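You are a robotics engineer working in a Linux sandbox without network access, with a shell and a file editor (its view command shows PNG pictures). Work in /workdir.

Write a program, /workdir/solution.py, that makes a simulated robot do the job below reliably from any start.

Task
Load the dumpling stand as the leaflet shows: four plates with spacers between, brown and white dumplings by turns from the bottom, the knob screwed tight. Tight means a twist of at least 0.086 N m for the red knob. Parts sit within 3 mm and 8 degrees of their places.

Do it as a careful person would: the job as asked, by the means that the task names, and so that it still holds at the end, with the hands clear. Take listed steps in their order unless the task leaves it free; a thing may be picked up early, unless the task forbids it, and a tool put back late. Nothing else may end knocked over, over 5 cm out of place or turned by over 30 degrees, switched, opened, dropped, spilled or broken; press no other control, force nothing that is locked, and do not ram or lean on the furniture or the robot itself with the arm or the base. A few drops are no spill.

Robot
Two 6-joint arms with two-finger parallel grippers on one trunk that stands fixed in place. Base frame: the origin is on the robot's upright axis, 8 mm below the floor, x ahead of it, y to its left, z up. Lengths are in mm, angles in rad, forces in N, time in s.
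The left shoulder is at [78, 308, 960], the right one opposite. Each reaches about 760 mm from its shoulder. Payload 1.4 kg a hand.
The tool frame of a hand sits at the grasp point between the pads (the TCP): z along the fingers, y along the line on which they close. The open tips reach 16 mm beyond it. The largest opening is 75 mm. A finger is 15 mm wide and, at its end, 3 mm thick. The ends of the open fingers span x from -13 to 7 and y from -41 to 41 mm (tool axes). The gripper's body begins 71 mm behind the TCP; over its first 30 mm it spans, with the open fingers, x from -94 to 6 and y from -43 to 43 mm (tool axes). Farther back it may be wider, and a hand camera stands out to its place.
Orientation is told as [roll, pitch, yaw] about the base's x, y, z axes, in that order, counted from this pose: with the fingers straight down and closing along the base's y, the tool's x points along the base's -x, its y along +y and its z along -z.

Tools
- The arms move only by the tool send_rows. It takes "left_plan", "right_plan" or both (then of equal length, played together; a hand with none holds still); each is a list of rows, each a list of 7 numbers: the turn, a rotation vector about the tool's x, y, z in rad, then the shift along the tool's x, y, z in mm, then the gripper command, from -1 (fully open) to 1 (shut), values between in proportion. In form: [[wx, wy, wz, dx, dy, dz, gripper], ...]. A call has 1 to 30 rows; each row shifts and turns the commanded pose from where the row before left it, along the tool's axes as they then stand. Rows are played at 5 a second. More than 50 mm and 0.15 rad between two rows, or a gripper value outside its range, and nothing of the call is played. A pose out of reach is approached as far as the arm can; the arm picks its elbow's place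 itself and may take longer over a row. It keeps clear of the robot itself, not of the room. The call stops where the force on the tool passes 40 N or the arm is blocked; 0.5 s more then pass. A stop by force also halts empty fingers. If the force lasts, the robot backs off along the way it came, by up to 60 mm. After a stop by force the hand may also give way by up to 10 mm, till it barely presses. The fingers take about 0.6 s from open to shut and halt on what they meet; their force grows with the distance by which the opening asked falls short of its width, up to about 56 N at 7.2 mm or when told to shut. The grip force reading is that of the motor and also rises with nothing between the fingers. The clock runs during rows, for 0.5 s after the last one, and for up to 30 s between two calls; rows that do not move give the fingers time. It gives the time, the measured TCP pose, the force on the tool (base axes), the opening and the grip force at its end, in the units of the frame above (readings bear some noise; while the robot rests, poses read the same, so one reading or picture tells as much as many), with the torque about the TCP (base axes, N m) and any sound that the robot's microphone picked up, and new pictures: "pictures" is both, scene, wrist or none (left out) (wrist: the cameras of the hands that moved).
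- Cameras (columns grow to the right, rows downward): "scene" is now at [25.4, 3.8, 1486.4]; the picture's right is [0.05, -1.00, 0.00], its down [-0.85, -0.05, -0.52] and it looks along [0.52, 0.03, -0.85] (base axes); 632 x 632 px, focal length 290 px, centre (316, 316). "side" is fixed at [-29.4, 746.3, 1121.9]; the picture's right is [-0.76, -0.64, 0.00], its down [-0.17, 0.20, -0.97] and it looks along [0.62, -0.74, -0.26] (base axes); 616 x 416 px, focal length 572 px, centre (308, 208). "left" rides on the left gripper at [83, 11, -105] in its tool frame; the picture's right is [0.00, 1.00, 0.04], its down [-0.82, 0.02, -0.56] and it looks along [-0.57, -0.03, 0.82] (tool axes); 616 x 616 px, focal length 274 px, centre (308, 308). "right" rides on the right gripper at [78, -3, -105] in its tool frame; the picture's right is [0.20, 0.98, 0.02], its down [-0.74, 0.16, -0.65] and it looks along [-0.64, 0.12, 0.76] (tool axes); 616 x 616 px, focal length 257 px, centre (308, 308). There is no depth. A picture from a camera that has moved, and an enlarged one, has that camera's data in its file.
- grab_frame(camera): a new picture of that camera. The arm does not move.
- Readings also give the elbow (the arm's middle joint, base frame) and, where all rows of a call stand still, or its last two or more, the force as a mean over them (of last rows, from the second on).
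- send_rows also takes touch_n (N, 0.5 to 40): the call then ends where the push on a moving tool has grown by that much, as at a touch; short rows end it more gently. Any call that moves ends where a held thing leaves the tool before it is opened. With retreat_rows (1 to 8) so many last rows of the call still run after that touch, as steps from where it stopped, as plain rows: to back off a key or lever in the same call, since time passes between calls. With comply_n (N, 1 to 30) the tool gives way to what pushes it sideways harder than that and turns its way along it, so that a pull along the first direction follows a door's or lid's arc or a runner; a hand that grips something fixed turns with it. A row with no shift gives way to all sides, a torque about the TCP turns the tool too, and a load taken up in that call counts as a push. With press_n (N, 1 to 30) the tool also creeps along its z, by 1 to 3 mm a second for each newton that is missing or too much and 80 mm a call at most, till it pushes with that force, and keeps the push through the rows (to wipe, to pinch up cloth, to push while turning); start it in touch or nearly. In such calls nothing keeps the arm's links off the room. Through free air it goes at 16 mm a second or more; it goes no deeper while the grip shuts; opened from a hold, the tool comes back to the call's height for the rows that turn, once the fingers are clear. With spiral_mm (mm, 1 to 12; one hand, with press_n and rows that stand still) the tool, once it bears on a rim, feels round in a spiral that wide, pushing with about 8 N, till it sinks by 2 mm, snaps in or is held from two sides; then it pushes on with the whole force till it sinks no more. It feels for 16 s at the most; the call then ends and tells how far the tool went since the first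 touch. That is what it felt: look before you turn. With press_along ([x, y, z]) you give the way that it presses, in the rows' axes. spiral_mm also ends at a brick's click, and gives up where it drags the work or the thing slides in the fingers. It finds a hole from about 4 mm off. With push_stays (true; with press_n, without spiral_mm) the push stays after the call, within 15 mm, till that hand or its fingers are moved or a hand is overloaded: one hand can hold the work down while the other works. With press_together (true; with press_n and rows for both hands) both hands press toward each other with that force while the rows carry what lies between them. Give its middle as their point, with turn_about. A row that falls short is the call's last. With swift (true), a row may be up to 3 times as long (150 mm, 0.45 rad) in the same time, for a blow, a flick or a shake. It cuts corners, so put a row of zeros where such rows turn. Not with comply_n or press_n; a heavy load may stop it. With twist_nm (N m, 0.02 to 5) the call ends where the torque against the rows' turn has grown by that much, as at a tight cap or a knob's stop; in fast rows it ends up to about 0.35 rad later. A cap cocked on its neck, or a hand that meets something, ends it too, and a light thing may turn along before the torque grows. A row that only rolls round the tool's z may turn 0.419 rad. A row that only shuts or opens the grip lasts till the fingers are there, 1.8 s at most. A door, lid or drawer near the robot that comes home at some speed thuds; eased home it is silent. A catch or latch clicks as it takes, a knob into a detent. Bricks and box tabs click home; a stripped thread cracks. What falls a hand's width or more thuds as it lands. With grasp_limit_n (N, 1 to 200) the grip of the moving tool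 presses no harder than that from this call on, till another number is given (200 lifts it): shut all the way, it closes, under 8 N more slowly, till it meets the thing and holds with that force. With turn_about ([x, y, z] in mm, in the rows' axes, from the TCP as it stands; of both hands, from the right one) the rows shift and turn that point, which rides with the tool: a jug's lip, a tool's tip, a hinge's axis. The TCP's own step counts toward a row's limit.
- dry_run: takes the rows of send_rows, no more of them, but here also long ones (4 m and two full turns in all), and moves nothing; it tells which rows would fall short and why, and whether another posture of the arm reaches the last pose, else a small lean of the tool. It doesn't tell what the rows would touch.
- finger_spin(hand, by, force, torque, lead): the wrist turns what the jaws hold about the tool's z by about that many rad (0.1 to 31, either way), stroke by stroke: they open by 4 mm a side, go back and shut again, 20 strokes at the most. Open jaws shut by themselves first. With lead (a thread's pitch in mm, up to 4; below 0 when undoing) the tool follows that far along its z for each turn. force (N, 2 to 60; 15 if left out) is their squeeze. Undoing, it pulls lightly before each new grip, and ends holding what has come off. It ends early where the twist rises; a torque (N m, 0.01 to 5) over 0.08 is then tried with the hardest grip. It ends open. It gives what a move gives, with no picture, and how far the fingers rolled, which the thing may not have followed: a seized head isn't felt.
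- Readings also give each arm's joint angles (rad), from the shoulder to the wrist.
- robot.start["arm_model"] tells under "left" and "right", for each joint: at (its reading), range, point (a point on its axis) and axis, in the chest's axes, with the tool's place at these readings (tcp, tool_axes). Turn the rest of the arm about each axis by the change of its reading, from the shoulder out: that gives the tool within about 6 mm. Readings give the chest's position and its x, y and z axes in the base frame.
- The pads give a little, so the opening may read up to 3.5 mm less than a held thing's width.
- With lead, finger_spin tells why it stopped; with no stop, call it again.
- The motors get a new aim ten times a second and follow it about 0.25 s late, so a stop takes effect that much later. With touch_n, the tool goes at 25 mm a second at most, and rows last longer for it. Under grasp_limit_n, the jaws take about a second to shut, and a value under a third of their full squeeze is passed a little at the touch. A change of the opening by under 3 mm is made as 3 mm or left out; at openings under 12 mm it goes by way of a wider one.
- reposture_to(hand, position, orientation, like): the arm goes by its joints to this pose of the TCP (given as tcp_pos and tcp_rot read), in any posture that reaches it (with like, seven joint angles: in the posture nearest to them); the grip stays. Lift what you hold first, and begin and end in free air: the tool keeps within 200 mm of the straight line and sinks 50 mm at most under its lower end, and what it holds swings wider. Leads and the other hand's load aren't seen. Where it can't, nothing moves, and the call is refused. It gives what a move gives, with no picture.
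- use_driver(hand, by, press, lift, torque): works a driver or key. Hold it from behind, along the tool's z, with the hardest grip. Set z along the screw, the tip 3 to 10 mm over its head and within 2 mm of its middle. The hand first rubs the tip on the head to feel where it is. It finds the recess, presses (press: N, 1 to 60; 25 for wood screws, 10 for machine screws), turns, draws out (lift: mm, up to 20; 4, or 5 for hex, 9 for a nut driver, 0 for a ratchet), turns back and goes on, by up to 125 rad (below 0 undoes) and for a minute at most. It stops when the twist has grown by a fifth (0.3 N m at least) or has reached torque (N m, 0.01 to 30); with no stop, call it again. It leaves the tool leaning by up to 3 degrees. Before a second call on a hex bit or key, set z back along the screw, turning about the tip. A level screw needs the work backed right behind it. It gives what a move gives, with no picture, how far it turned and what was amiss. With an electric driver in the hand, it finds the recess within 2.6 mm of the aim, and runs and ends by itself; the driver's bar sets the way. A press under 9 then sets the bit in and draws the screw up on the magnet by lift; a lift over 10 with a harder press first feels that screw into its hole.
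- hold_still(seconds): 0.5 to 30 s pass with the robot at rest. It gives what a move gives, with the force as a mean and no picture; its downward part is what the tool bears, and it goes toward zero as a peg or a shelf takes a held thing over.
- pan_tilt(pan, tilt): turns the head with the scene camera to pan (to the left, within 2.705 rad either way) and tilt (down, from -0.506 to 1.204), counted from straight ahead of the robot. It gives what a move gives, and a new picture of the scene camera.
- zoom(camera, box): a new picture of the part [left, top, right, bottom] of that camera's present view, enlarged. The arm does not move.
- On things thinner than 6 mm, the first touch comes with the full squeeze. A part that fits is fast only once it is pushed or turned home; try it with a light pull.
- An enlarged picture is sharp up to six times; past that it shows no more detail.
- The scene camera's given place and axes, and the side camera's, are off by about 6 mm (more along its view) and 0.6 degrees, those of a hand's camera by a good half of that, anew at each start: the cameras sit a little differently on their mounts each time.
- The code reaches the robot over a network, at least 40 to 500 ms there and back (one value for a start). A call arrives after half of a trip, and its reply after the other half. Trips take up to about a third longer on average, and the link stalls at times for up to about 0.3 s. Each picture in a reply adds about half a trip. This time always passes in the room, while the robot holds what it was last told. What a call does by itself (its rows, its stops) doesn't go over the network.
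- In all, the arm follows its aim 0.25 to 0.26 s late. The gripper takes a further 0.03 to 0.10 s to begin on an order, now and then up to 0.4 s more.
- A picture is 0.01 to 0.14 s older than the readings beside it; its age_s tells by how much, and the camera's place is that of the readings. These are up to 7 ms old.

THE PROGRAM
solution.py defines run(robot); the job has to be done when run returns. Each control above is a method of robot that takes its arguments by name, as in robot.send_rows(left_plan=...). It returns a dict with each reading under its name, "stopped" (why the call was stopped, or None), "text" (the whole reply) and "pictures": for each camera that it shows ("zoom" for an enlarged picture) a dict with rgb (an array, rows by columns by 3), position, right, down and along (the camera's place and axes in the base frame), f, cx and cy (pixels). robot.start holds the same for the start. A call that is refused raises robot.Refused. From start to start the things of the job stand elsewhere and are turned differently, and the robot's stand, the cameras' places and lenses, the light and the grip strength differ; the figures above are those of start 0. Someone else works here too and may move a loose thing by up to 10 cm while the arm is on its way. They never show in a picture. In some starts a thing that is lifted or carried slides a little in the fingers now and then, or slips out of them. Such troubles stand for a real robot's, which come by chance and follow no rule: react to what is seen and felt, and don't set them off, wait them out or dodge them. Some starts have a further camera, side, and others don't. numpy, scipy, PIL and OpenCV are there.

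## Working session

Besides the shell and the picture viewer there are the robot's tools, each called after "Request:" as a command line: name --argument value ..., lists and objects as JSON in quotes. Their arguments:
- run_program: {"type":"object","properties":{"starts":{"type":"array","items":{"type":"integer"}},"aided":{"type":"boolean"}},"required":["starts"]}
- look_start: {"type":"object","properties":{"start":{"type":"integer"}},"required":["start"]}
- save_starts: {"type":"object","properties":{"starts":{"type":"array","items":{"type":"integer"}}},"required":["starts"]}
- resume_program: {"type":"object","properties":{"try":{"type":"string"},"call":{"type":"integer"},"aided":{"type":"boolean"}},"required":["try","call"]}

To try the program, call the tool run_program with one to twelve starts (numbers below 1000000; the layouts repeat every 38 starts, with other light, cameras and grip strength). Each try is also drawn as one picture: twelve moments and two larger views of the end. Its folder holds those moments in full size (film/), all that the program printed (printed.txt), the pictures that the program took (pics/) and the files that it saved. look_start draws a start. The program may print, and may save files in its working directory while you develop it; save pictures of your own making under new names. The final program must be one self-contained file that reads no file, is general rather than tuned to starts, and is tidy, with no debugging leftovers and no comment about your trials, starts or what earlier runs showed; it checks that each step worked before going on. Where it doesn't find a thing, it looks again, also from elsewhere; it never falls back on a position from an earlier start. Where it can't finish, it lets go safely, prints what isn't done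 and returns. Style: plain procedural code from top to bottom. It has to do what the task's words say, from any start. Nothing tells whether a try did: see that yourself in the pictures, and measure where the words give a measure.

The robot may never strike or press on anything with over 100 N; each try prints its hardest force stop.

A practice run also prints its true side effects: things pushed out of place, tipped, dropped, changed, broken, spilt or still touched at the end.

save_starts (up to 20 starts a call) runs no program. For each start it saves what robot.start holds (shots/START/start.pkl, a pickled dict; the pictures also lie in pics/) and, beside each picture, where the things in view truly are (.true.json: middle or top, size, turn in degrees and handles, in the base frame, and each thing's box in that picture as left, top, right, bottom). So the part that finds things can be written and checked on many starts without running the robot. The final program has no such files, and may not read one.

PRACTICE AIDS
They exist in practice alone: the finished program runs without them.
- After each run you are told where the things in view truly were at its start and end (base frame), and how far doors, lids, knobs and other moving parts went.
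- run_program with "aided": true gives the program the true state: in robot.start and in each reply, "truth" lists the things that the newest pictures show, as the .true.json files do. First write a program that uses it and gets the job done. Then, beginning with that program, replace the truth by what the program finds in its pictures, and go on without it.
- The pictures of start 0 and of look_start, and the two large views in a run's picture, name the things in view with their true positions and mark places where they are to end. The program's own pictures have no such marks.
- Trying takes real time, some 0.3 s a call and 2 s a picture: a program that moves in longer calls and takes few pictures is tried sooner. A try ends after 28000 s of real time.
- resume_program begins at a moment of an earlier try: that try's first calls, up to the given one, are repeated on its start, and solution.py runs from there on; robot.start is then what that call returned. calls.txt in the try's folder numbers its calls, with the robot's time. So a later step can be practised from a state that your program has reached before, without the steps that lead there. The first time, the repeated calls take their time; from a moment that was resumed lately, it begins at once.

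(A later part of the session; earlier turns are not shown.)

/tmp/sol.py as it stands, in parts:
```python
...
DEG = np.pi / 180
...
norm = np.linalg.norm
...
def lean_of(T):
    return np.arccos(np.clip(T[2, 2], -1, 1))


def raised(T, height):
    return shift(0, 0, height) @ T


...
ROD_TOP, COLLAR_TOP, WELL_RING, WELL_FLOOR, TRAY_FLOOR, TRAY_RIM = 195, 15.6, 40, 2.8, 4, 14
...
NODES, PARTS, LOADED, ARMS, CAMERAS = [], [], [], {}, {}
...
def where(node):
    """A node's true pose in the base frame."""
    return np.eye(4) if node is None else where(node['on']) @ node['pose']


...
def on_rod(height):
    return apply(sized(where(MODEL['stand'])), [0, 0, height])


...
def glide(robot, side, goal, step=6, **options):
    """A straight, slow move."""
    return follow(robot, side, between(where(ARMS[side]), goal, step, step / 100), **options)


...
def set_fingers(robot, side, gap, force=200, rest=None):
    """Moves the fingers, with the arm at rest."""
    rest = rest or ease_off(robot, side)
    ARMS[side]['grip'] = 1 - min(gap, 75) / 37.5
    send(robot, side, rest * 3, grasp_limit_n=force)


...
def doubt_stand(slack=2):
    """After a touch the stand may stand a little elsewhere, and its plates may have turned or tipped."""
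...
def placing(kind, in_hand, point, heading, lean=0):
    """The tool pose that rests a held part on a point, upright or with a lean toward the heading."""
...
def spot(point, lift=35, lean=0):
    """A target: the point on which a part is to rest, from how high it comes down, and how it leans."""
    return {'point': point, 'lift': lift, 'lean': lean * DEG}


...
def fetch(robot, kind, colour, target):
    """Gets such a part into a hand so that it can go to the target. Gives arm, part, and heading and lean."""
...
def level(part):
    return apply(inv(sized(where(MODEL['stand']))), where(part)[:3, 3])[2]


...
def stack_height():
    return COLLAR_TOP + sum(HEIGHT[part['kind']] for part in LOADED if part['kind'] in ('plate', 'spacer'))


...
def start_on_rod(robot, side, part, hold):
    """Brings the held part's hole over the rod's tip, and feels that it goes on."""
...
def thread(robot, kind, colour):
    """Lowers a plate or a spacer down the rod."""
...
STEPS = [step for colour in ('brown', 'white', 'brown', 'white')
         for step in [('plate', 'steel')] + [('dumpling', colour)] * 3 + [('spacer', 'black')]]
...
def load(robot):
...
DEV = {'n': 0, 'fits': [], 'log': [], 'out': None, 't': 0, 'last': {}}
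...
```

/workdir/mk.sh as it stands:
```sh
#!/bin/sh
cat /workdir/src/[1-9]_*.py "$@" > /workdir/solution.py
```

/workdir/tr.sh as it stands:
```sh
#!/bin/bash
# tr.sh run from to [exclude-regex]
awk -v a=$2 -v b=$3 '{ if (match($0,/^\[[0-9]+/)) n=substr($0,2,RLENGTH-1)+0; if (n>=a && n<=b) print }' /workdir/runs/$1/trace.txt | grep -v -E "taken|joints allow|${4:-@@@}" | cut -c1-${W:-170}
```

```bash
cd /workdir && W=170 ./tr.sh 054_start25 1255 1330 "drive|look|seek|axis|cand" | head -70; W=230 ./tr.sh 054_start25 1600 1760 "drive|look|seek|axis|cand|PLAN -inf" | head -70
```

```text
[1255 1789s] TRUTH white dumpling (468.0, -254.0, 931.0, 1, 48.0)
[1256 1790s] TRUTH white dumpling (465.0, -254.0, 928.0, 2, 48.0)
[1257 1792s] TRUTH white dumpling (466.0, -254.0, 928.0, 2, 48.0)
[1258 1793s]  settle lower_into_well<set_in right 4 [ 0.13  0.07 -0.31]
[1261 1794s] NOTE hover [ 0.4  -0.11  0.1 ]
[1262 1796s] TRUTH steamer plate (478.0, -217.0, 917.0, 0, 103.0)
[1262 1796s] TRUTH white dumpling (517.0, -208.0, 926.0, 0, 44.0)
[1262 1796s] TRUTH white dumpling (466.0, -255.0, 927.0, 0, 48.0)
[1262 1796s] TRUTH black spacer (479.0, -216.0, 849.0, 0, 89.0)
[1267 1801s] NOTE placed True 0.85 3.33 0.32 
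[1267 1801s] STEP 19 knob red []
[1269 1804s] PLAN -inf
[1269 1804s] PLAN 24.38 kn17 [ 259. -169.  776.] left [-127.   57.] [ 481. -219.  937.] 0.00
[1269 1804s] PLAN 29.49 kn17 [ 362. -339.  780.] right [-47.  45.] [ 481. -219.  937.] 0.00
[1269 1804s] PLAN 26.63 kn17 [358.   2. 776.] left [-45.  57.] [ 481. -219.  937.] 0.00
[1269 1804s] PLAN 26.95 kn17 [ 293. -319.  780.] right [-75.  45.] [ 481. -219.  937.] 0.00
[1269 1804s] PLAN -inf
[1269 1804s] PLAN 24.38 kn17 [ 259. -169.  776.] left [-127.   57.] [ 481. -219.  937.] 0.00
[1269 1804s] PLAN 29.49 kn17 [ 362. -339.  780.] right [-47.  45.] [ 481. -219.  937.] 0.00
[1269 1804s] PLAN 26.63 kn17 [358.   2. 776.] left [-45.  57.] [ 481. -219.  937.] 0.00
[1269 1804s] PLAN 26.95 kn17 [ 293. -319.  780.] right [-75.  45.] [ 481. -219.  937.] 0.00
[1269 1804s] PLAN 11.14 kn17 [ 259. -169.  767.] right [283. -25.] [ 362. -339.  757.] -1.57
[1272 1814s]  settle pick<set_aside right 0 [0.94 0.97 1.15]
[1276 1819s]  settle pick<set_aside right 2 [-0.08  0.55 -0.48]
[1278 1822s] NOTE gap 29.40 30.41 28.40
[1284 1833s]  settle set_down<set_aside right 1 [ 0.29 -0.7   0.79]
[1295 1850s] FOUND kn17 0.48 [ 368. -335.  768.] lean 81.81 0.98
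[1299 1867s] PLAN -inf
[1299 1867s] PLAN 29.49 kn17 [ 362. -339.  780.] right [-47.  45.] [ 481. -219.  937.] 0.00
[1299 1867s] PLAN 30.50 kn17 [ 431. -352.  780.] right [-8. 45.] [ 481. -219.  937.] 0.00
[1299 1867s] PLAN 30.50 kn17 [ 419. -422.  780.] right [-19.  45.] [ 481. -219.  937.] 0.00
[1299 1867s] PLAN 29.49 kn17 [ 352. -408.  780.] right [-60.  45.] [ 481. -219.  937.] 0.00
[1299 1867s] PLAN -inf
[1299 1867s] PLAN 29.49 kn17 [ 362. -339.  780.] right [-47.  45.] [ 481. -219.  937.] 0.00
[1299 1867s] PLAN 30.50 kn17 [ 431. -352.  780.] right [-8. 45.] [ 481. -219.  937.] 0.00
[1299 1867s] PLAN 30.50 kn17 [ 419. -422.  780.] right [-19.  45.] [ 481. -219.  937.] 0.00
[1299 1867s] PLAN 29.49 kn17 [ 352. -408.  780.] right [-60.  45.] [ 481. -219.  937.] 0.00
[1299 1867s] PLAN 22.42 kn17 [ 368. -335.  768.] right [352. -15.] [ 362. -339.  757.] -1.57
[1302 1875s]  settle pick<set_aside right 0 [ 1.06  0.28 -0.18]
[1305 1879s]  settle pick<set_aside right 1 [-0.06  0.31  0.58]
[1307 1882s] NOTE gap 28.50 30.41 28.30
[1313 1890s]  settle set_down<set_aside right 1 [-1.23  1.56 -0.88]
[1324 1907s] FOUND kn17 0.53 [ 369. -341.  769.] lean 81.90 0.98
[1328 1924s] PLAN -inf
[1328 1924s] PLAN 29.49 kn17 [ 362. -339.  780.] right [-47.  45.] [ 481. -219.  937.] 0.00
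[1328 1924s] PLAN 30.50 kn17 [ 431. -352.  780.] right [-8. 45.] [ 481. -219.  937.] 0.00
[1328 1924s] PLAN 30.50 kn17 [ 419. -422.  780.] right [-19.  45.] [ 481. -219.  937.] 0.00
[1328 1924s] PLAN 29.49 kn17 [ 352. -408.  780.] right [-60.  45.] [ 481. -219.  937.] 0.00
[1328 1924s] PLAN -inf
[1328 1924s] PLAN 29.49 kn17 [ 362. -339.  780.] right [-47.  45.] [ 481. -219.  937.] 0.00
[1328 1924s] PLAN 30.50 kn17 [ 431. -352.  780.] right [-8. 45.] [ 481. -219.  937.] 0.00
[1328 1924s] PLAN 30.50 kn17 [ 419. -422.  780.] right [-19.  45.] [ 481. -219.  937.] 0.00
[1328 1924s] PLAN 29.49 kn17 [ 352. -408.  780.] right [-60.  45.] [ 481. -219.  937.] 0.00
[1328 1924s] PLAN 22.83 kn17 [ 369. -341.  769.] right [354. -25.] [ 362. -339.  757.] -1.57
[1608 2448s] FOUND kn17 0.49 [ 438. -355.  767.] lean 81.48 0.95
[1612 2465s] PLAN 20.10 kn17 [ 438. -355.  767.] right [343.  45.] [ 481. -218.  937.] 0.00
[1615 2472s]  settle pick<fetch right 0 [ 0.13  1.38 -0.14]
[1619 2476s]  settle pick<fetch right 2 [ 0.31 -0.24  0.09]
[1621 2479s] NOTE gap 28.50 30.41 27.40
[1623 2481s] NOTE hold 6.53 [110.97   0.  ] tilt 36.03
[1630 2496s]  settle start_on_rod<set_knob right 2 [ 0.23 -0.46  2.03]
[1633 2497s]  settle start_on_rod<set_knob right 1 [-0.01 -0.28 -0.91]
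[1634 2499s] TRUTH stand foot (479.0, -216.0, 848.0, 0, 70.0)
[1634 2499s] TRUTH steamer plate (478.0, -216.0, 918.0, 0, 103.0)
[1634 2499s] TRUTH brown dumpling (516.0, -206.0, 882.0, 0, 15.0)
[1634 2499s] TRUTH brown dumpling (468.0, -253.0, 882.0, 0, -19.0)
[1634 2499s] TRUTH black spacer (479.0, -216.0, 805.0, 0, -148.0)
[1634 2499s] TRUTH white dumpling (517.0, -207.0, 927.0, 0, 44.0)
[1634 2499s] TRUTH white dumpling (466.0, -254.0, 927.0, 0, 48.0)
[1634 2499s] TRUTH black spacer (479.0, -216.0, 850.0, 0, 89.0)
[1634 2499s] TRUTH brown dumpling (465.0, -254.0, 792.0, 0, -106.0)
[1634 2499s] TRUTH brown dumpling (452.0, -187.0, 882.0, 0, -148.0)
[1634 2499s] TRUTH black spacer (479.0, -215.0, 895.0, 0, -105.0)
[1634 2499s] NOTE dip -10.38 [ 0.16 -0.31]
[1635 2500s] TRUTH stand foot (478.0, -216.0, 848.0, 0, 70.0)
[1635 2500s] TRUTH brown dumpling (515.0, -206.0, 881.0, 0, 15.0)
[1635 2500s] TRUTH brown dumpling (467.0, -254.0, 882.0, 0, -19.0)
[1635 2500s] TRUTH white dumpling (516.0, -208.0, 927.0, 0, 44.0)
[1635 2500s] TRUTH black spacer (478.0, -216.0, 895.0, 0, -105.0)
[1636 2502s] TRUTH brown dumpling (467.0, -254.0, 881.0, 0, -19.0)
[1636 2502s] TRUTH white dumpling (466.0, -255.0, 926.0, 0, 48.0)
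[1637 2504s] TEXT send_rows ['right hand out of reach, approached as far as the arm can: row 7 (row 7: joint 4 at its end (1 is at the shoulder); short by 6.0 mm and 0.0 rad)']
[1637 2504s] NOTE TROUBLE the right arm fell short of its aim 
[1637 2504s] STEP 19 knob red []
[1642 2509s] TEXT send_rows ['right hand out of reach, approached as far as the arm can: row 3 (row 3: joint 4 at its end (1 is at the shoulder); short by 6.0 mm and 0.0 rad)']
[1642 2509s] NOTE TROUBLE the right arm fell short of its aim 
[1642 2509s] STEP 19 knob red []
[1645 2512s] TEXT send_rows ['right hand out of reach, approached as far as the arm can: row 3 (row 3: joint 4 at its end (1 is at the shoulder); short by 5.0 mm and 0.0 rad)']
[1645 2512s] NOTE TROUBLE the right arm fell short of its aim 
[1645 2512s] STEP 19 knob red []
[1648 2515s] TEXT send_rows ['right hand out of reach, approached as far as the arm can: row 3 (row 3: joint 4 at its end (1 is at the shoulder); short by 5.0 mm and 0.0 rad)']
[1648 2515s] NOTE TROUBLE the right arm fell short of its aim 
[1648 2515s] STEP 19 knob red []
[1651 2518s] TEXT send_rows ['right hand out of reach, approached as far as the arm can: row 3 (row 3: joint 4 at its end (1 is at the shoulder); short by 5.0 mm and 0.0 rad)']
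[1651 2518s] NOTE TROUBLE the right arm fell short of its aim 
[1651 2518s] STEP 19 knob red []
[1664 2546s] NOTE strokes right 50.00 [ 75.98 -54.02]
[1675 2566s]  settle grip_knob<screw_down right 2 [0.64 0.88 0.15]
[1677 2569s] NOTE gap 28.80 30.42 27.90
[1677 2569s] STEP 20 0 []
[1679 2573s] NOTE knob turned 10.98 along -0.05 level 185.31 lean 0.01 M [-0.06, -0.04, 0.07]
[1681 2578s] NOTE knob turned -54.02 along 0.00 level 185.13 lean 0.03 M [-0.19, -0.06, 0.01]
[1690 2592s]  settle grip_knob<screw_down right 3 [-0.81  0.01 -0.03]
[1692 2595s] NOTE gap 29.20 30.42 28.40
[1692 2595s] STEP 20 1 []
[1694 2598s] NOTE knob turned 10.98 along 0.01 level 184.87 lean 0.03 M [0.07, 0.12, 0.04]
[1696 2603s] NOTE knob turned -54.02 along -0.05 level 184.65 lean 0.01 M [-0.04, -0.05, 0.01]
[1703 2615s]  settle grip_knob<screw_down right 1 [ 0.79 -0.08  0.36]
[1705 2618s] NOTE gap 29.40 30.42 29.10
[1705 2618s] STEP 20 2 []
[1706 2622s] TRUTH white dumpling (465.0, -255.0, 927.0, 0, 48.0)
[1707 2622s] NOTE knob turned 10.98 along -0.01 level 184.42 lean 0.03 M [0.0, 0.15, 0.06]
[1709 2627s] NOTE knob turned -54.02 along -0.02 level 184.18 lean 0.02 M [0.1, 0.09, 0.04]
[1716 2638s]  settle grip_knob<screw_down right 1 [0.3  0.67 0.05]
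[1718 2642s] NOTE gap 28.80 30.42 28.60
[1718 2642s] STEP 20 3 []
[1720 2645s] NOTE knob turned 10.98 along -0.01 level 183.99 lean 0.01 M [-0.15, 0.13, 0.04]
[1722 2650s] NOTE knob turned -54.02 along 0.01 level 183.76 lean 0.02 M [-0.09, 0.18, 0.03]
[1729 2662s]  settle grip_knob<screw_down right 1 [ 0.08 -0.13 -0.21]
[1731 2665s] NOTE gap 29.20 30.42 29.00
[1731 2665s] STEP 20 4 []
[1733 2669s] NOTE knob turned 10.98 along -0.01 level 183.57 lean 0.03 M [-0.08, 0.12, 0.04]
[1734 2674s] TRUTH white dumpling (516.0, -208.0, 927.0, 0, 43.0)
[1735 2674s] NOTE knob turned -54.02 along -0.01 level 183.33 lean 0.03 M [-0.06, -0.15, 0.0]
```

```bash
cd /workdir && python3 - <<'E'
import pickle
log=pickle.load(open('runs/054_start25/log.pkl','rb'))
print([j['range'] for j in log[0][2]['arm_model']['right']['joints']] if 'joints' in log[0][2]['arm_model']['right'] else log[0][2]['arm_model']['right'])
for i in (1626,1630,1634,1636,1637,1638,1641,1642,1645,1651,1652,1654): print(i,log[i][0],log[i][2].get('right_joint angles'),log[i][2].get('right_tcp_pos'))
E
W=170 ./tr.sh 054_start63 340 360 "seek|axis|cand" | head -50
```

```text
{'at': [0.04904, -0.06964, 0.0, 1.89298, 1.31092, 1.5612, 0.048], 'range': [[-2.58309, 3.01942], [-1.53589, 2.05949], [0.0, 0.0], [0.03491, 3.05433], [-1.53589, 1.53589], [0.03491, 3.10669], [-2.05949, 2.05949]], 'point': [[60.0, -300.0, -40.9], [80.0, -299.0, 0.0], [80.0, -299.0, 0.0], [61.6, -299.9, 263.4], [313.5, -287.5, 260.2], [353.5, -285.6, 186.5], [314.3, -287.2, 150.9]], 'axis': [[0.0, 0.0, 1.0], [-0.0491, 0.9988, 0.0], [0.0, 0.0, 0.0], [-0.0491, 0.9988, 0.0], [-0.0491, 0.9988, 0.0], [-0.9988, -0.0491, -0.0072], [0.0067, 0.0099, -0.9999]], 'slides': [False, False, False, False, False, False, False], 'tcp': [271.2, -285.9, 19.6], 'tool_axes':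 [[-1.0, -0.0012, -0.0068], [-0.0012, 1.0, 0.0099], [0.0067, 0.0099, -0.9999]]}
1626 send_rows [0.543, 0.621, 0.0, 1.138, 1.45, 2.164, -1.325] [470.7, -202.1, 1001.3]
1630 send_rows [0.536, 0.621, 0.0, 1.194, 1.41, 2.171, -1.339] [470.0, -206.8, 987.8]
1634 send_rows [0.536, 0.658, 0.0, 1.203, 1.396, 2.178, -1.318] [471.1, -207.6, 972.8]
1636 send_rows [0.534, 0.656, 0.0, 1.203, 1.398, 2.176, -1.309] [470.6, -207.6, 973.3]
1637 send_rows [0.543, 0.656, 0.0, 1.073, 1.491, 2.176, -1.304] [475.0, -201.2, 1004.7]
1638 reposture_to [0.541, 0.656, 0.0, 1.073, 1.491, 2.176, -1.304] [475.0, -201.3, 1004.6]
1641 send_rows [0.538, 0.654, 0.0, 1.073, 1.487, 2.178, -1.304] [475.9, -202.9, 1004.9]
1642 send_rows [0.543, 0.661, 0.0, 1.037, 1.489, 2.178, -1.302] [480.5, -198.2, 1011.1]
1645 send_rows [0.541, 0.667, 0.0, 0.984, 1.485, 2.178, -1.302] [488.0, -193.9, 1021.6]
1651 send_rows [0.541, 0.689, 0.0, 0.855, 1.478, 2.182, -1.302] [505.5, -183.8, 1043.7]
1652 reposture_to [0.541, 0.689, 0.0, 0.855, 1.478, 2.182, -1.302] [505.5, -183.8, 1043.7]
1654 send_rows [0.539, 0.691, 0.0, 0.853, 1.471, 2.182, -1.304] [507.4, -183.5, 1044.4]
[340 629s] TRUTH stand foot (484.0, -218.0, 849.0, 1, 66.0)
[340 629s] TRUTH brown dumpling (521.0, -210.0, 791.0, 1, -140.0)
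[340 629s] TRUTH black spacer (483.0, -218.0, 805.0, 1, -146.0)
[340 629s] TRUTH steamer plate (486.0, -218.0, 940.0, 3, 106.0)
[340 629s] TRUTH brown dumpling (457.0, -188.0, 793.0, 1, -134.0)
[340 629s] TRUTH brown dumpling (469.0, -255.0, 792.0, 1, -99.0)
[340 629s]   drive left 11 [-1 -1  1 -1  1 -1] [ -2.3  18.9  30.7 -11.3  -7.4  -0.5] F [0.8, -0.7, 2.2] gap 17.50
[340 629s] NOTE lowered 117.18
[341 631s] TRUTH stand foot (483.0, -217.0, 848.0, 1, 66.0)
[341 631s] TRUTH black spacer (482.0, -217.0, 805.0, 1, -146.0)
[341 631s] TRUTH steamer plate (485.0, -218.0, 940.0, 3, 105.0)
[341 631s] TRUTH brown dumpling (457.0, -188.0, 792.0, 1, -134.0)
[341 631s] TRUTH brown dumpling (469.0, -255.0, 791.0, 1, -99.0)
[341 631s]   drive left 5 [ 0 -1  0  0  0  0] [-0.  -1.2 -6.3 -9.9  0.  -0. ] F [-1.8, 0.4, -1.6] gap 17.50
[342 631s] look left sight<lower_on_rod s=0.980 7 pl3*:0.84/0(-0.0 0.0 -0.0|0.1 0.0)
[343 631s] look right sight<lower_on_rod s=0.981 6 pl3*:0.80/2(-0.1 -0.4 -0.5|0.1 0.1)
[344 636s] TRUTH stand foot (486.0, -219.0, 849.0, 3, 66.0)
[344 636s] TRUTH brown dumpling (522.0, -211.0, 791.0, 3, -140.0)
[344 636s] TRUTH black spacer (484.0, -218.0, 806.0, 3, -146.0)
[344 636s] TRUTH steamer plate (490.0, -220.0, 940.0, 5, 105.0)
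[344 636s] TRUTH brown dumpling (458.0, -188.0, 794.0, 3, -134.0)
[344 636s] TRUTH brown dumpling (470.0, -256.0, 792.0, 3, -99.0)
[344 636s]   drive left 10 [ 1  1  1 -1 -1  1] [-4.7 28.8  8.2 18.7  8.5 -2.7] F [-2.8, 2.7, 3.5] gap 17.50
[344 636s] NOTE lowered 113.06
[345 638s] TRUTH stand foot (486.0, -219.0, 849.0, 3, 67.0)
[345 638s]   drive left 5 [ 0 -1  0  0  0  0] [ 0.  -2.5  7.  -8.2 -0.  -0. ] F [0.5, -1.5, 0.8] gap 17.50
[346 638s] look left sight<lower_on_rod s=0.981 5 pl3*:0.88/0(0.0 0.1 0.1|0.1 -0.1) st4:0.78/15(1.1 -1.2 -0.3|0.8 -0.0)
[347 638s] look right sight<lower_on_rod s=0.981 6 pl3*:0.81/1(0.0 0.1 -0.1|0.2 0.1) st4:0.42/1
[348 642s] TRUTH stand foot (487.0, -219.0, 849.0, 3, 67.0)
[348 642s] TRUTH steamer plate (491.0, -220.0, 941.0, 4, 105.0)
[348 642s] TRUTH brown dumpling (458.0, -189.0, 794.0, 3, -134.0)
[348 642s] TRUTH brown dumpling (470.0, -256.0, 792.0, 3, -98.0)
[348 642s]   drive left 10 [-1  1 -1  1  1 -1] [-2.7 29.5  4.8 25.4 -2.2  0.3] F [-1.9, 3.7, 3.7] gap 17.50
[348 642s] NOTE lowered 113.90
[349 644s] TRUTH steamer plate (490.0, -220.0, 940.0, 4, 105.0)
[349 644s]   drive left 5 [ 0 -1  0  0  0  0] [ -0.    5.  -31.   19.2   0.   -0. ] F [-0.4, 1.1, 0.0] gap 17.50
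[350 644s] look left sight<lower_on_rod s=0.981 5 pl3*:0.88/0(-0.0 0.2 0.1|0.5 0.3) st4:0.82/11(0.3 -1.4 -0.1|0.6 -0.0)
[351 644s] look right sight<lower_on_rod s=0.981 6 pl3*:0.78/1(-0.1 0.2 -0.1|0.2 0.0) st4:0.47/0
[352 647s] TRUTH white dumpling (349.0, -404.0, 775.0, 0, 116.0)
[353 649s] TEXT send_rows ['heard: thud']
[353 649s] TRUTH stand foot (482.0, -217.0, 848.0, 0, 67.0)
[353 649s] TRUTH brown dumpling (520.0, -210.0, 791.0, 0, -139.0)
[353 649s] TRUTH steamer plate (482.0, -217.0, 827.0, 0, 109.0)
[353 649s] TRUTH brown dumpling (457.0, -188.0, 791.0, 0, -134.0)
[354 652s]   drive left 9 [ 1 -1 -1  1 -1  0] [ 0.2 -1.5 -7.9 18.9  2.1 -0. ] F [0.1, 0.0, -0.1] gap 26.50
[355 655s]   drive left 12 [ 1  1 -1  1 -1  1] [ -0.    1.8 -12.2  19.8  -3.1   0.8] F [-2.0, 1.4, -1.4] gap 75.00
[356 655s] look left inspect<thread s=0.981 9 
[357 655s] look right inspect<thread s=0.981 5 
[357 655s] NOTE placed True [0.24 0.11] 0.49 0.11
[357 655s] STEP 6 dumpling white []
```

```bash
cd /workdir && W=170 ./tr.sh 054_start63 312 340 "seek|axis|cand|dumpling \(|spacer \(" | head -60; for d in runs/044* runs/050* runs/054*; do awk -v d=$d '/STEP/{k=$5} /PLAN/{p=$0} /NOTE hold/{h=$0} /NOTE lowered/{ if ($5>4 || h ~ /-2.72/) {sub(/.*PLAN/,"",p); sub(/.*hold/,"",h); print substr(d,6),substr(p,1,52),"|",h,"|",$5}}' $d/trace.txt; done
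```

```text
[313 586s] TRUTH steamer plate (538.0, 142.0, 764.0, 0, 96.0)
[313 586s] NOTE gap 17.50 17.65 34.30
[314 588s] TRUTH steamer plate (537.0, 144.0, 791.0, 1, 96.0)
[314 588s]   drive left 5 [ 1 -1 -1  1 -1  1] [ -3.3  -3.7   1.6 -10.5  -0.4  -1.4] F [-1.4, -0.1, -2.6] gap 17.50
[315 588s] look left pick<fetch s=0.980 16 pl3*:0.88/1(-0.5 -0.1 0.6|0.1 2.3)
[315 588s] NOTE hold 5.93 [-50.21  -1.  ] tilt 53.37
[316 596s] TRUTH steamer plate (478.0, -217.0, 975.0, 1, 105.0)
[316 596s]   drive left 28 [ 1  1 -1 -1 -1 -1] [ -1.8 -11.9  17.5  -9.7  -0.4  -1.6] F [-2.2, 2.6, -1.6] gap 17.50
[317 596s] look left sight<start_on_rod s=0.980 8 pl3*:0.90/0(-0.0 -0.1 0.0|0.1 -0.5) st4:0.86/17(5.5 3.2 0.1|0.0 0.6)
[318 596s] look right sight<start_on_rod s=0.980 8 pl3*:0.82/5(-0.6 1.1 0.6|0.2 0.2)
[319 598s] TRUTH steamer plate (479.0, -216.0, 955.0, 0, 105.0)
[319 598s]   drive left 1 [ 0 -1  1 -1  1 -1] [ 8.9 -3.2 -9.6 -3.8  1.3  1.2] F [3.8, -3.9, -0.1] gap 17.50
[320 600s] TRUTH steamer plate (483.0, -216.0, 971.0, 2, 106.0)
[320 600s]   drive left 1 [ 0  0 -1  0  1 -1] [ -0.    9.5  12.6 -21.5   2.7  -0.8] F [-0.7, 1.1, -1.2] gap 17.50
[321 601s] TRUTH steamer plate (483.0, -216.0, 963.0, 1, 106.0)
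[321 601s]   drive left 1 [ 0  1  0 -1  0  0] [ 0.  -1.6 -0.  -1.1  0.  -0. ] F [-0.4, 1.2, -0.9] gap 17.50
[321 601s]  settle start_on_rod<thread left 3 [ 0.23 -0.13  1.39]
[322 601s] look left sight<start_on_rod s=0.980 2 pl3*:0.85/0(-0.1 -0.4 -0.1|0.1 -0.4)
[323 601s] look right sight<start_on_rod s=0.980 3 pl3*:0.80/3(0.3 -0.6 0.5|0.2 0.3)
[324 604s] TRUTH steamer plate (482.0, -216.0, 961.0, 1, 107.0)
[324 604s]   drive left 1 [ 0  0  1  0  0 -1] [ 0.  -0.   4.6 -0.   0.   0.4] F [0.4, -1.8, -0.4] gap 17.50
[325 605s] TRUTH steamer plate (482.0, -215.0, 954.0, 0, 107.0)
[325 605s]   drive left 1 [0 1 0 0 0 0] [ -0.   -4.1 -13.6   0.    0.   -0. ] F [-0.4, 2.5, -1.1] gap 17.50
[326 607s] TRUTH steamer plate (483.0, -217.0, 961.0, 1, 106.0)
[326 607s]   drive left 1 [ 0 -1  0 -1 -1  1] [-0.  -6.2 38.1 -5.4 -0.8  3.8] F [0.3, -0.3, -0.6] gap 17.50
[327 608s] TRUTH steamer plate (482.0, -215.0, 955.0, 0, 106.0)
[327 608s]   drive left 1 [ 0 -1  1  0  0 -1] [-0.  -3.   0.2 -0.  -0.   2.3] F [3.0, -4.2, 0.3] gap 17.50
[328 610s] TRUTH steamer plate (482.0, -215.0, 956.0, 0, 106.0)
[328 610s]   drive left 1 [ 0 -1  0  0 -1  1] [-0.  -0.9 -6.4  0.  -1.5  2.5] F [2.6, -3.1, -0.5] gap 17.50
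[328 610s]  settle start_on_rod<thread left 5 [-0.2  -0.12  1.26]
[329 612s] TRUTH steamer plate (483.0, -217.0, 954.0, 1, 106.0)
[329 612s]   drive left 5 [0 1 0 0 0 0] [-0.  17.2  0.  12.9  6.2 -0. ] F [-2.3, 2.0, 2.0] gap 17.50
[329 612s] NOTE dip -3.55 [ 0.67 -0.84]
[330 614s] TRUTH steamer plate (484.0, -218.0, 971.0, 2, 106.0)
[330 614s]   drive left 5 [ 0 -1  0  0  0  0] [-0.  -2.4 18.7  0.   0.  -0. ] F [2.2, -3.0, 0.2] gap 17.50
[331 615s] TRUTH steamer plate (482.0, -214.0, 956.0, 0, 106.0)
[331 615s]   drive left 1 [ 0  0  1  0  0 -1] [ -0.   -0.  -10.9   7.1   0.    1.6] F [2.7, -4.2, 0.3] gap 17.50
[332 616s] TRUTH steamer plate (482.0, -214.0, 957.0, 1, 106.0)
[332 616s]   drive left 1 [ 0 -1  0 -1 -1  1] [ 0.  -4.6  0.  -5.2 -3.7 -2.2] F [0.2, -0.7, -1.5] gap 17.50
[333 618s] TRUTH steamer plate (482.0, -215.0, 963.0, 1, 105.0)
[333 618s]   drive left 1 [ 0  0 -1  0 -1  0] [-0.   0.   3.2 -8.5  2.4  0. ] F [-1.8, 1.8, -2.5] gap 17.50
[333 618s]  settle start_on_rod<thread left 3 [ 0.38  0.22 -1.34]
[334 618s] look left sight<start_on_rod s=0.980 2 pl3*:0.85/0(-0.0 -0.1 -0.0|0.1 -0.1)
[335 618s] look right sight<start_on_rod s=0.980 3 pl3*:0.78/2(0.1 -0.2 -0.4|0.1 0.3)
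[336 621s] TRUTH steamer plate (482.0, -217.0, 963.0, 1, 105.0)
[336 621s]   drive left 1 [ 0  1  0  0 -1  0] [ 0.   6.6 -0.  15.5  1.1  0. ] F [-2.1, 1.8, -1.5] gap 17.50
[337 622s] TRUTH steamer plate (482.0, -216.0, 954.0, 1, 105.0)
[337 622s]   drive left 1 [ 0  0  1 -1  0  1] [-0.  -0.  -7.8  8.4  0.   0.4] F [1.3, -1.4, 0.4] gap 17.50
[338 623s] TRUTH steamer plate (482.0, -216.0, 957.0, 1, 105.0)
[338 623s]   drive left 1 [ 0 -1  0  0  0  0] [ -0.   -1.5  13.2 -14.5   0.   -0. ] F [2.8, -4.8, 0.0] gap 17.50
[338 623s]  settle start_on_rod<thread left 3 [-0.21 -0.13 -0.72]
[339 625s] TRUTH steamer plate (482.0, -216.0, 947.0, 0, 105.0)
[339 625s]   drive left 5 [0 1 0 0 0 0] [ -0.   10.  -12.6  14.5   0.    0. ] F [-0.2, -0.8, 0.5] gap 17.50
[339 625s] NOTE dip -9.26 [0.14 0.12]
[340 629s] TRUTH stand foot (484.0, -218.0, 849.0, 1, 66.0)
[340 629s] TRUTH steamer plate (486.0, -218.0, 940.0, 3, 106.0)
[340 629s]   drive left 11 [-1 -1  1 -1  1 -1] [ -2.3  18.9  30.7 -11.3  -7.4  -0.5] F [0.8, -0.7, 2.2] gap 17.50
[340 629s] NOTE lowered 117.18
044_start38  20.02 pl2 [559. 314. 758.] left [ 2. 53.] [631. -21 |  3.08 [-39.37  -2.72] tilt 53.57 | 1.76
044_start38  22.42 sp19 [505.   5. 759.] right [24. 53.] [630. - |  8.32 [16. -1.] tilt 54.02 | 138.45
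044_start38  22.42 sp19 [505.   5. 759.] right [24. 53.] [630. - |  8.32 [16. -1.] tilt 54.02 | 136.69
044_start38  22.42 sp19 [505.   5. 759.] right [24. 53.] [630. - |  8.32 [16. -1.] tilt 54.02 | 137.16
044_start38  25.71 sp20 [511. -56. 760.] right [-12.  50.] [632. |  9.76 [25.83 -1.  ] tilt 51.24 | 4.83
044_start42  25.15 pl1 [457. 289. 758.] left [-32.  54.] [521. - |  7.57 [-16.11  -2.72] tilt 54.39 | 3.04
044_start43  26.29 pl2 [415. 310. 755.] left [-28.  54.] [549. 1 |  8.04 [-9.22 -2.72] tilt 54.32 | 1.85
044_start49  23.34 pl2 [389. 104. 752.] left [-41.  53.] [534. - |  6.23 [-29.46  -2.72] tilt 53.18 | 1.23
044_start51  18.65 pl2 [481.  88. 754.] left [-37.  53.] [ 576.  |  5.61 [-38.46  -2.72] tilt 52.90 | 0.79
044_start51  23.96 sp19 [477. -73. 757.] right [49. 53.] [ 575.  |  8.57 [20.25 -2.72] tilt 53.92 | 1.14
044_start53  15.60 pl1 [447. 259. 756.] left [-36.  53.] [603. - |  3.76 [-35.14  -2.72] tilt 52.82 | 2.04
044_start53  16.33 sp19 [499. -89. 760.] right [26. 53.] [602. - |  5.30 [21.82 -2.72] tilt 53.50 | 1.09
044_start55  28.20 pl2 [416. 323. 764.] left [24. 45.] [449. -42 |  11.62 [-61.32   0.72] tilt 44.11 | 4.27
044_start56  18.79 pl3 [476. 114. 763.] left [-24.  53.] [592. - |  3.67 [-33.7   -2.72] tilt 53.34 | 1.33
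044_start56  19.79 sp18 [463.  -6. 765.] right [36. 53.] [591. - |  7.64 [24.73 -2.72] tilt 53.44 | -0.57
050_start20  21.94 pl2 [490.  41. 758.] left [-11.  54.] [ 570.  |  6.81 [-48.9   -2.72] tilt 55.00 | 2.03
050_start22  21.68 pl1 [439. 422. 747.] left [28. 53.] [599.  79 |  3.60 [-32.26  -2.72] tilt 52.08 | 1.42
050_start22  19.38 sp18 [446. 139. 750.] right [49. 54.] [598.   |  7.43 [35.2  -2.72] tilt 54.41 | 0.73
050_start23  23.23 pl1 [446. 137. 758.] left [-13.  53.] [534. - |  6.38 [-48.33  -2.72] tilt 53.54 | 1.33
050_start24  23.81 pl3 [362.  65. 762.] left [-48.  54.] [ 439.  |  7.55 [-56.74  -2.72] tilt 54.37 | 2.26
050_start25  18.59 pl1 [390. 157. 761.] left [-43.  53.] [ 483.  |  1.47 [-50.85  -2.72] tilt 52.97 | 0.95
050_start26  23.44 pl3 [390. 275. 754.] left [-34.  53.] [541. 1 |  5.95 [-29.73  -2.72] tilt 52.80 | 1.40
050_start53  16.70 pl1 [447. 259. 755.] left [-36.  53.] [604. - |  2.99 [-35.05  -2.72] tilt 53.42 | 1.36
050_start53  16.85 sp18 [500. -87. 759.] right [26. 53.] [602. - |  6.54 [21.95 -2.72] tilt 53.37 | 1.02
050_start83  20.66 pl3 [432. 197. 758.] left [-25.  53.] [591. - |  5.33 [-31.37  -2.72] tilt 53.53 | 3.90
050_start83  24.74 pl2 [587. 368. 759.] left [47. 53.] [590. -24 |  7.20 [-11.36  -1.  ] tilt 52.34 | 4.27
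054_start25  19.52 pl3 [541. 143. 760.] left [-58.  53.] [ 482.  |  3.07 [-50.85  -2.72] tilt 53.19 | 1.16
054_start25  17.18 sp19 [ 323. -114.  763.] left [-68.  53.] [ 4 |  5.22 [-50.91  -2.72] tilt 53.61 | 1.54
054_start41  27.78 pl1 [616. 397. 758.] left [30. 45.] [573.  93 |  11.58 [-31.96   0.72] tilt 45.18 | 5.12
054_start45  19.01 sp19 [430.  86. 757.] left [-30.  54.] [587.  |  8.26 [-31.22  -2.72] tilt 55.12 | 0.64
054_start45  24.93 pl2 [581. 370. 757.] left [18. 50.] [587. -20 |  7.81 [-41.23  -1.  ] tilt 49.99 | 6.53
054_start45  25.16 pl1 [426. 362. 758.] left [-30.  53.] [587. - |  9.17 [-11.21  -1.  ] tilt 52.91 | 6.11
054_start58  18.42 pl1 [491.  27. 756.] left [-2. 54.] [ 569. -1 |  4.96 [-40.25  -2.72] tilt 53.72 | 1.12
054_start58  27.33 sp19 [ 471. -130.  756.] left [-46.  53.] [ 5 |  4.51 [-40.27  -2.72] tilt 53.89 | 0.21
054_start60  25.66 sp18 [431. 144. 756.] left [-23.  54.] [580.  |  10.66 [-2.51 -1.  ] tilt 55.74 | 136.62
054_start60  25.66 sp18 [431. 144. 756.] left [-23.  54.] [580.  |  10.66 [-2.51 -1.  ] tilt 55.74 | 136.86
054_start60  25.66 sp18 [431. 144. 756.] left [-23.  54.] [580.  |  10.66 [-2.51 -1.  ] tilt 55.74 | 136.54
054_start63  20.15 pl1 [400. 154. 757.] left [-53.  54.] [ 493.  |  3.89 [-60.39  -1.  ] tilt 54.24 | 5.31
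054_start63  23.22 pl3 [552. 138. 760.] left [-58.  53.] [ 495.  |  5.93 [-50.21  -1.  ] tilt 53.37 | 117.18
054_start63  23.22 pl3 [552. 138. 760.] left [-58.  53.] [ 495.  |  5.93 [-50.21  -1.  ] tilt 53.37 | 113.06
054_start63  23.22 pl3 [552. 138. 760.] left [-58.  53.] [ 495.  |  5.93 [-50.21  -1.  ] tilt 53.37 | 113.90
054_start63  24.37 sp20 [ 306. -235.  759.] left [-75.  53.] [ 4 |  7.65 [-50.22  -1.  ] tilt 53.88 | 4.60
054_start63  21.93 pl2 [519. -19. 759.] left [-5. 53.] [ 496. -2 |  5.30 [-60.19  -1.  ] tilt 53.09 | 4.13
054_start65  38.02 sp18 [370.  41. 757.] left [-40.  54.] [455.  |  6.93 [-19.44  -2.72] tilt 54.00 | 1.02
```

```bash
cd /workdir && n=$(grep "lowered 136.62" runs/054_start60/trace.txt | sed 's/^\[//; s/ .*//'); W=150 ./tr.sh 054_start60 $((n-3)) $((n+13)) "seek|axis|cand|dumpling \(|plate \(|look" | head -60; grep "STEP [45] " runs/054_start60/trace.txt runs/054_start63/trace.txt runs/044_start38/trace.txt; sed -n '/^def lower_on_rod/,/^def thread/p' src/5_task.py
```

```text
[268 426s] TRUTH black spacer (584.0, 81.0, 953.0, 2, -82.0)
[268 426s]   drive left 1 [ 0  0  1 -1 -1  1] [ 0.  -0.   3.3 -2.4 -0.3  0.3] F [-0.1, -0.3, 1.0] gap 16.70
[268 426s]  settle start_on_rod<thread left 1 [-0.28  0.17 -0.84]
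[269 428s] TRUTH black spacer (583.0, 81.0, 932.0, 1, -82.0)
[269 428s]   drive left 5 [0 1 0 0 0 0] [ -0.   -3.8 -10.    9.4   0.    0. ] F [-0.9, 0.6, 0.1] gap 16.70
[269 428s] NOTE dip -17.37 [-0.84  0.79]
[270 431s] TRUTH stand foot (590.0, 73.0, 841.0, 4, 169.0)
[270 431s] TRUTH black spacer (594.0, 70.0, 933.0, 2, -83.0)
[270 431s]   drive left 10 [ 1  1  1 -1 -1  1] [ 7.1 16.4 21.6 45.4 10.1 -2.6] F [-2.3, -1.4, 4.0] gap 16.70
[270 431s] NOTE lowered 136.62
[271 433s] TRUTH stand foot (589.0, 72.0, 841.0, 4, 170.0)
[271 433s] TRUTH black spacer (594.0, 69.0, 933.0, 3, -83.0)
[271 433s]   drive left 5 [ 0 -1  0  0  0  0] [ 0.  -3.7  0.   0.   7.   0. ] F [1.2, -1.5, 1.6] gap 16.70
[272 433s] TRUTH stand foot (589.0, 72.0, 841.0, 4, 169.0)
[274 437s] TRUTH stand foot (590.0, 70.0, 841.0, 3, 172.0)
[274 437s] TRUTH black spacer (595.0, 68.0, 933.0, 3, -83.0)
[274 437s]   drive left 10 [1 1 1 1 1 1] [ 8.2 25.5  4.2 50.9 14.9  0.3] F [-2.7, -1.6, 6.6] gap 16.70
[274 437s] NOTE lowered 136.86
[275 439s] TRUTH black spacer (594.0, 67.0, 933.0, 3, -83.0)
[275 439s]   drive left 5 [ 0 -1  0  0  0  0] [ 0.  -1.8 -0.   6.7  0.   0. ] F [0.5, -1.0, 1.2] gap 16.70
[276 439s] TRUTH black spacer (594.0, 68.0, 933.0, 3, -83.0)
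[278 443s] TRUTH stand foot (591.0, 69.0, 841.0, 3, 174.0)
[278 443s] TRUTH black spacer (596.0, 67.0, 933.0, 3, -83.0)
[278 443s]   drive left 10 [ 1  1 -1  1  1 -1] [ 6.7 25.8  7.9 41.6 13.2  5. ] F [-4.7, 0.3, 4.4] gap 16.70
[278 443s] NOTE lowered 136.54
[279 445s] TRUTH stand foot (590.0, 69.0, 841.0, 2, 176.0)
[279 445s] TRUTH black spacer (593.0, 68.0, 927.0, 3, -83.0)
[279 445s]   drive left 5 [ 0 -1  0  0  0  0] [  0.   -7.2  -8.4 -14.3  -0.   -0. ] F [0.3, -2.0, 0.4] gap 16.70
[282 446s] TRUTH stand foot (589.0, 69.0, 840.0, 1, 177.0)
[282 446s] TRUTH black spacer (592.0, 68.0, 925.0, 3, -83.0)
[283 448s] TRUTH stand foot (587.0, 70.0, 840.0, 0, 177.0)
[283 448s] TRUTH black spacer (587.0, 70.0, 795.0, 0, -65.0)
runs/054_start60/trace.txt:[245 393s] STEP 4 spacer black []
runs/054_start60/trace.txt:[287 455s] STEP 5 plate steel []
runs/054_start63/trace.txt:[260 485s] STEP 4 spacer black []
runs/054_start63/trace.txt:[303 565s] STEP 5 plate steel []
runs/044_start38/trace.txt:[290 460s] STEP 4 spacer black []
runs/044_start38/trace.txt:[336 519s] STEP 5 plate steel []
def lower_on_rod(robot, side, part, hold, height):
    """Guides the held part down the rod, easing it where it jams. Gives whether it got to that height."""
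    for _ in range(3):
        for stage in np.linspace(level(part), height + 1, int(abs(level(part) - height) / 32) + 2)[1:]:
            glide(robot, side, placing(part['kind'], part['pose'], on_rod(stage), *hold), 3)
            if level(part) > stage + 12:
                break
        trace('note', 'lowered', level(part) - height)
        if level(part) < height + 7:
            return True
        dip(robot, side, -4)
        doubt_stand()
        sight(robot, side, part, middle(part), 260)
    return False


def thread(robot, kind, colour):
```

```bash
cd /workdir && cat > /tmp/x.py <<'E'
RESUME='/workdir/runs/054_start63/c0303.pkl'
def load(robot):
    kind, colour = STEPS[len(LOADED)]
    height = stack_height()
    side, part, hold = fetch(robot, kind, colour, spot(on_rod(height), ROD_TOP + 22 - height, -1))
    for force, lean in ((40,-1),(40, 2), (5, 2), (40, 3), (5, 3), (40, 2), (8, 2), (40, 1), (5, 1), (5,-1)):
        set_fingers(robot, side, 0, 40)
        h = [hold[0], lean * DEG]
        start_on_rod(robot, side, part, h)
        set_fingers(robot, side, 0, force)
        sq = ARMS[side]['squeeze']
        start = where(ARMS[side])
        l0 = level(part)
        glide(robot, side, placing(kind, part['pose'], on_rod(l0 - 32), *h), 3)
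        print(force, lean, round(sq), round(l0 - level(part)), [(t['name'][:5], t['tilt']) for t in DEV['last']['truth'] if norm(np.array(t['centre'])[:2] - on_rod(0)[:2]) < 25], round(180 - lean_of(part['pose']) / DEG, 1))
        glide(robot, side, start, 3)
        glide(robot, side, raised(start, 35), 3)
        doubt_stand(4)
    thread(robot, kind, colour)
E
./mk.sh /tmp/x.py
```

```text
(no output)
```

Request:
resume_program --try "054_start63" --call 303 --aided true

```text
start 63: the program ran to its end; ended at 640 s after 45 calls; force stops 0; side effects: stand plate is still touched; picture: runs/055_start63/film.png
truly, at the start (base frame, mm): stand foot middle [478.0, -217.0, 848.0], turned 70.0 degrees; steamer plate middle [507.0, -14.0, 764.0], turned -71.0 degrees; brown dumpling middle [376.0, -558.0, 775.0], turned -75.0 degrees; brown dumpling middle [300.0, -530.0, 775.0], turned 47.0 degrees; brown dumpling middle [248.0, -515.0, 775.0], turned 74.0 degrees; black spacer middle [321.0, -113.0, 763.0], turned -152.0 degrees; steamer plate middle [540.0, 143.0, 764.0], turned 95.0 degrees; white dumpling middle [415.0, -419.0, 775.0], turned -38.0 degrees; white dumpling middle [348.0, -404.0, 775.0], turned 116.0 degrees; white dumpling middle [264.0, -388.0, 775.0], turned -72.0 degrees; black spacer middle [323.0, -153.0, 763.0], turned -161.0 degrees; steamer plate middle [357.0, 2.0, 764.0], turned -70.0 degrees; brown dumpling middle [379.0, -499.0, 775.0], turned -131.0 degrees; brown dumpling middle [317.0, -479.0, 775.0], turned 141.0 degrees; brown dumpling middle [245.0, -466.0, 775.0], turned 110.0 degrees; black spacer middle [294.0, -229.0, 763.0], turned -44.0 degrees
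truly, at the end (base frame, mm): stand foot middle [482.0, -217.0, 848.0], turned 66.0 degrees; steamer plate middle [507.0, -14.0, 764.0], turned -71.0 degrees; brown dumpling middle [520.0, -210.0, 791.0], turned -140.0 degrees; brown dumpling middle [300.0, -530.0, 775.0], turned 47.0 degrees; brown dumpling middle [248.0, -515.0, 775.0], turned 74.0 degrees; black spacer middle [482.0, -217.0, 804.0], turned -146.0 degrees; steamer plate middle [460.0, -219.0, 981.0], turned 104.0 degrees; white dumpling middle [415.0, -419.0, 775.0], turned -38.0 degrees; white dumpling middle [348.0, -404.0, 775.0], turned 116.0 degrees; white dumpling middle [264.0, -388.0, 775.0], turned -72.0 degrees; black spacer middle [323.0, -153.0, 763.0], turned -161.0 degrees; steamer plate middle [357.0, 2.0, 764.0], turned -70.0 degrees; brown dumpling middle [456.0, -187.0, 791.0], turned -134.0 degrees; brown dumpling middle [468.0, -255.0, 791.0], turned -99.0 degrees; brown dumpling middle [245.0, -466.0, 775.0], turned 110.0 degrees; black spacer middle [294.0, -229.0, 763.0], turned -44.0 degrees
40 -1 34 30 [('stand', 0), ('black', 0), ('steam', 1)] 53.0
RuntimeError: the held plate or the stand is not where it should be
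```

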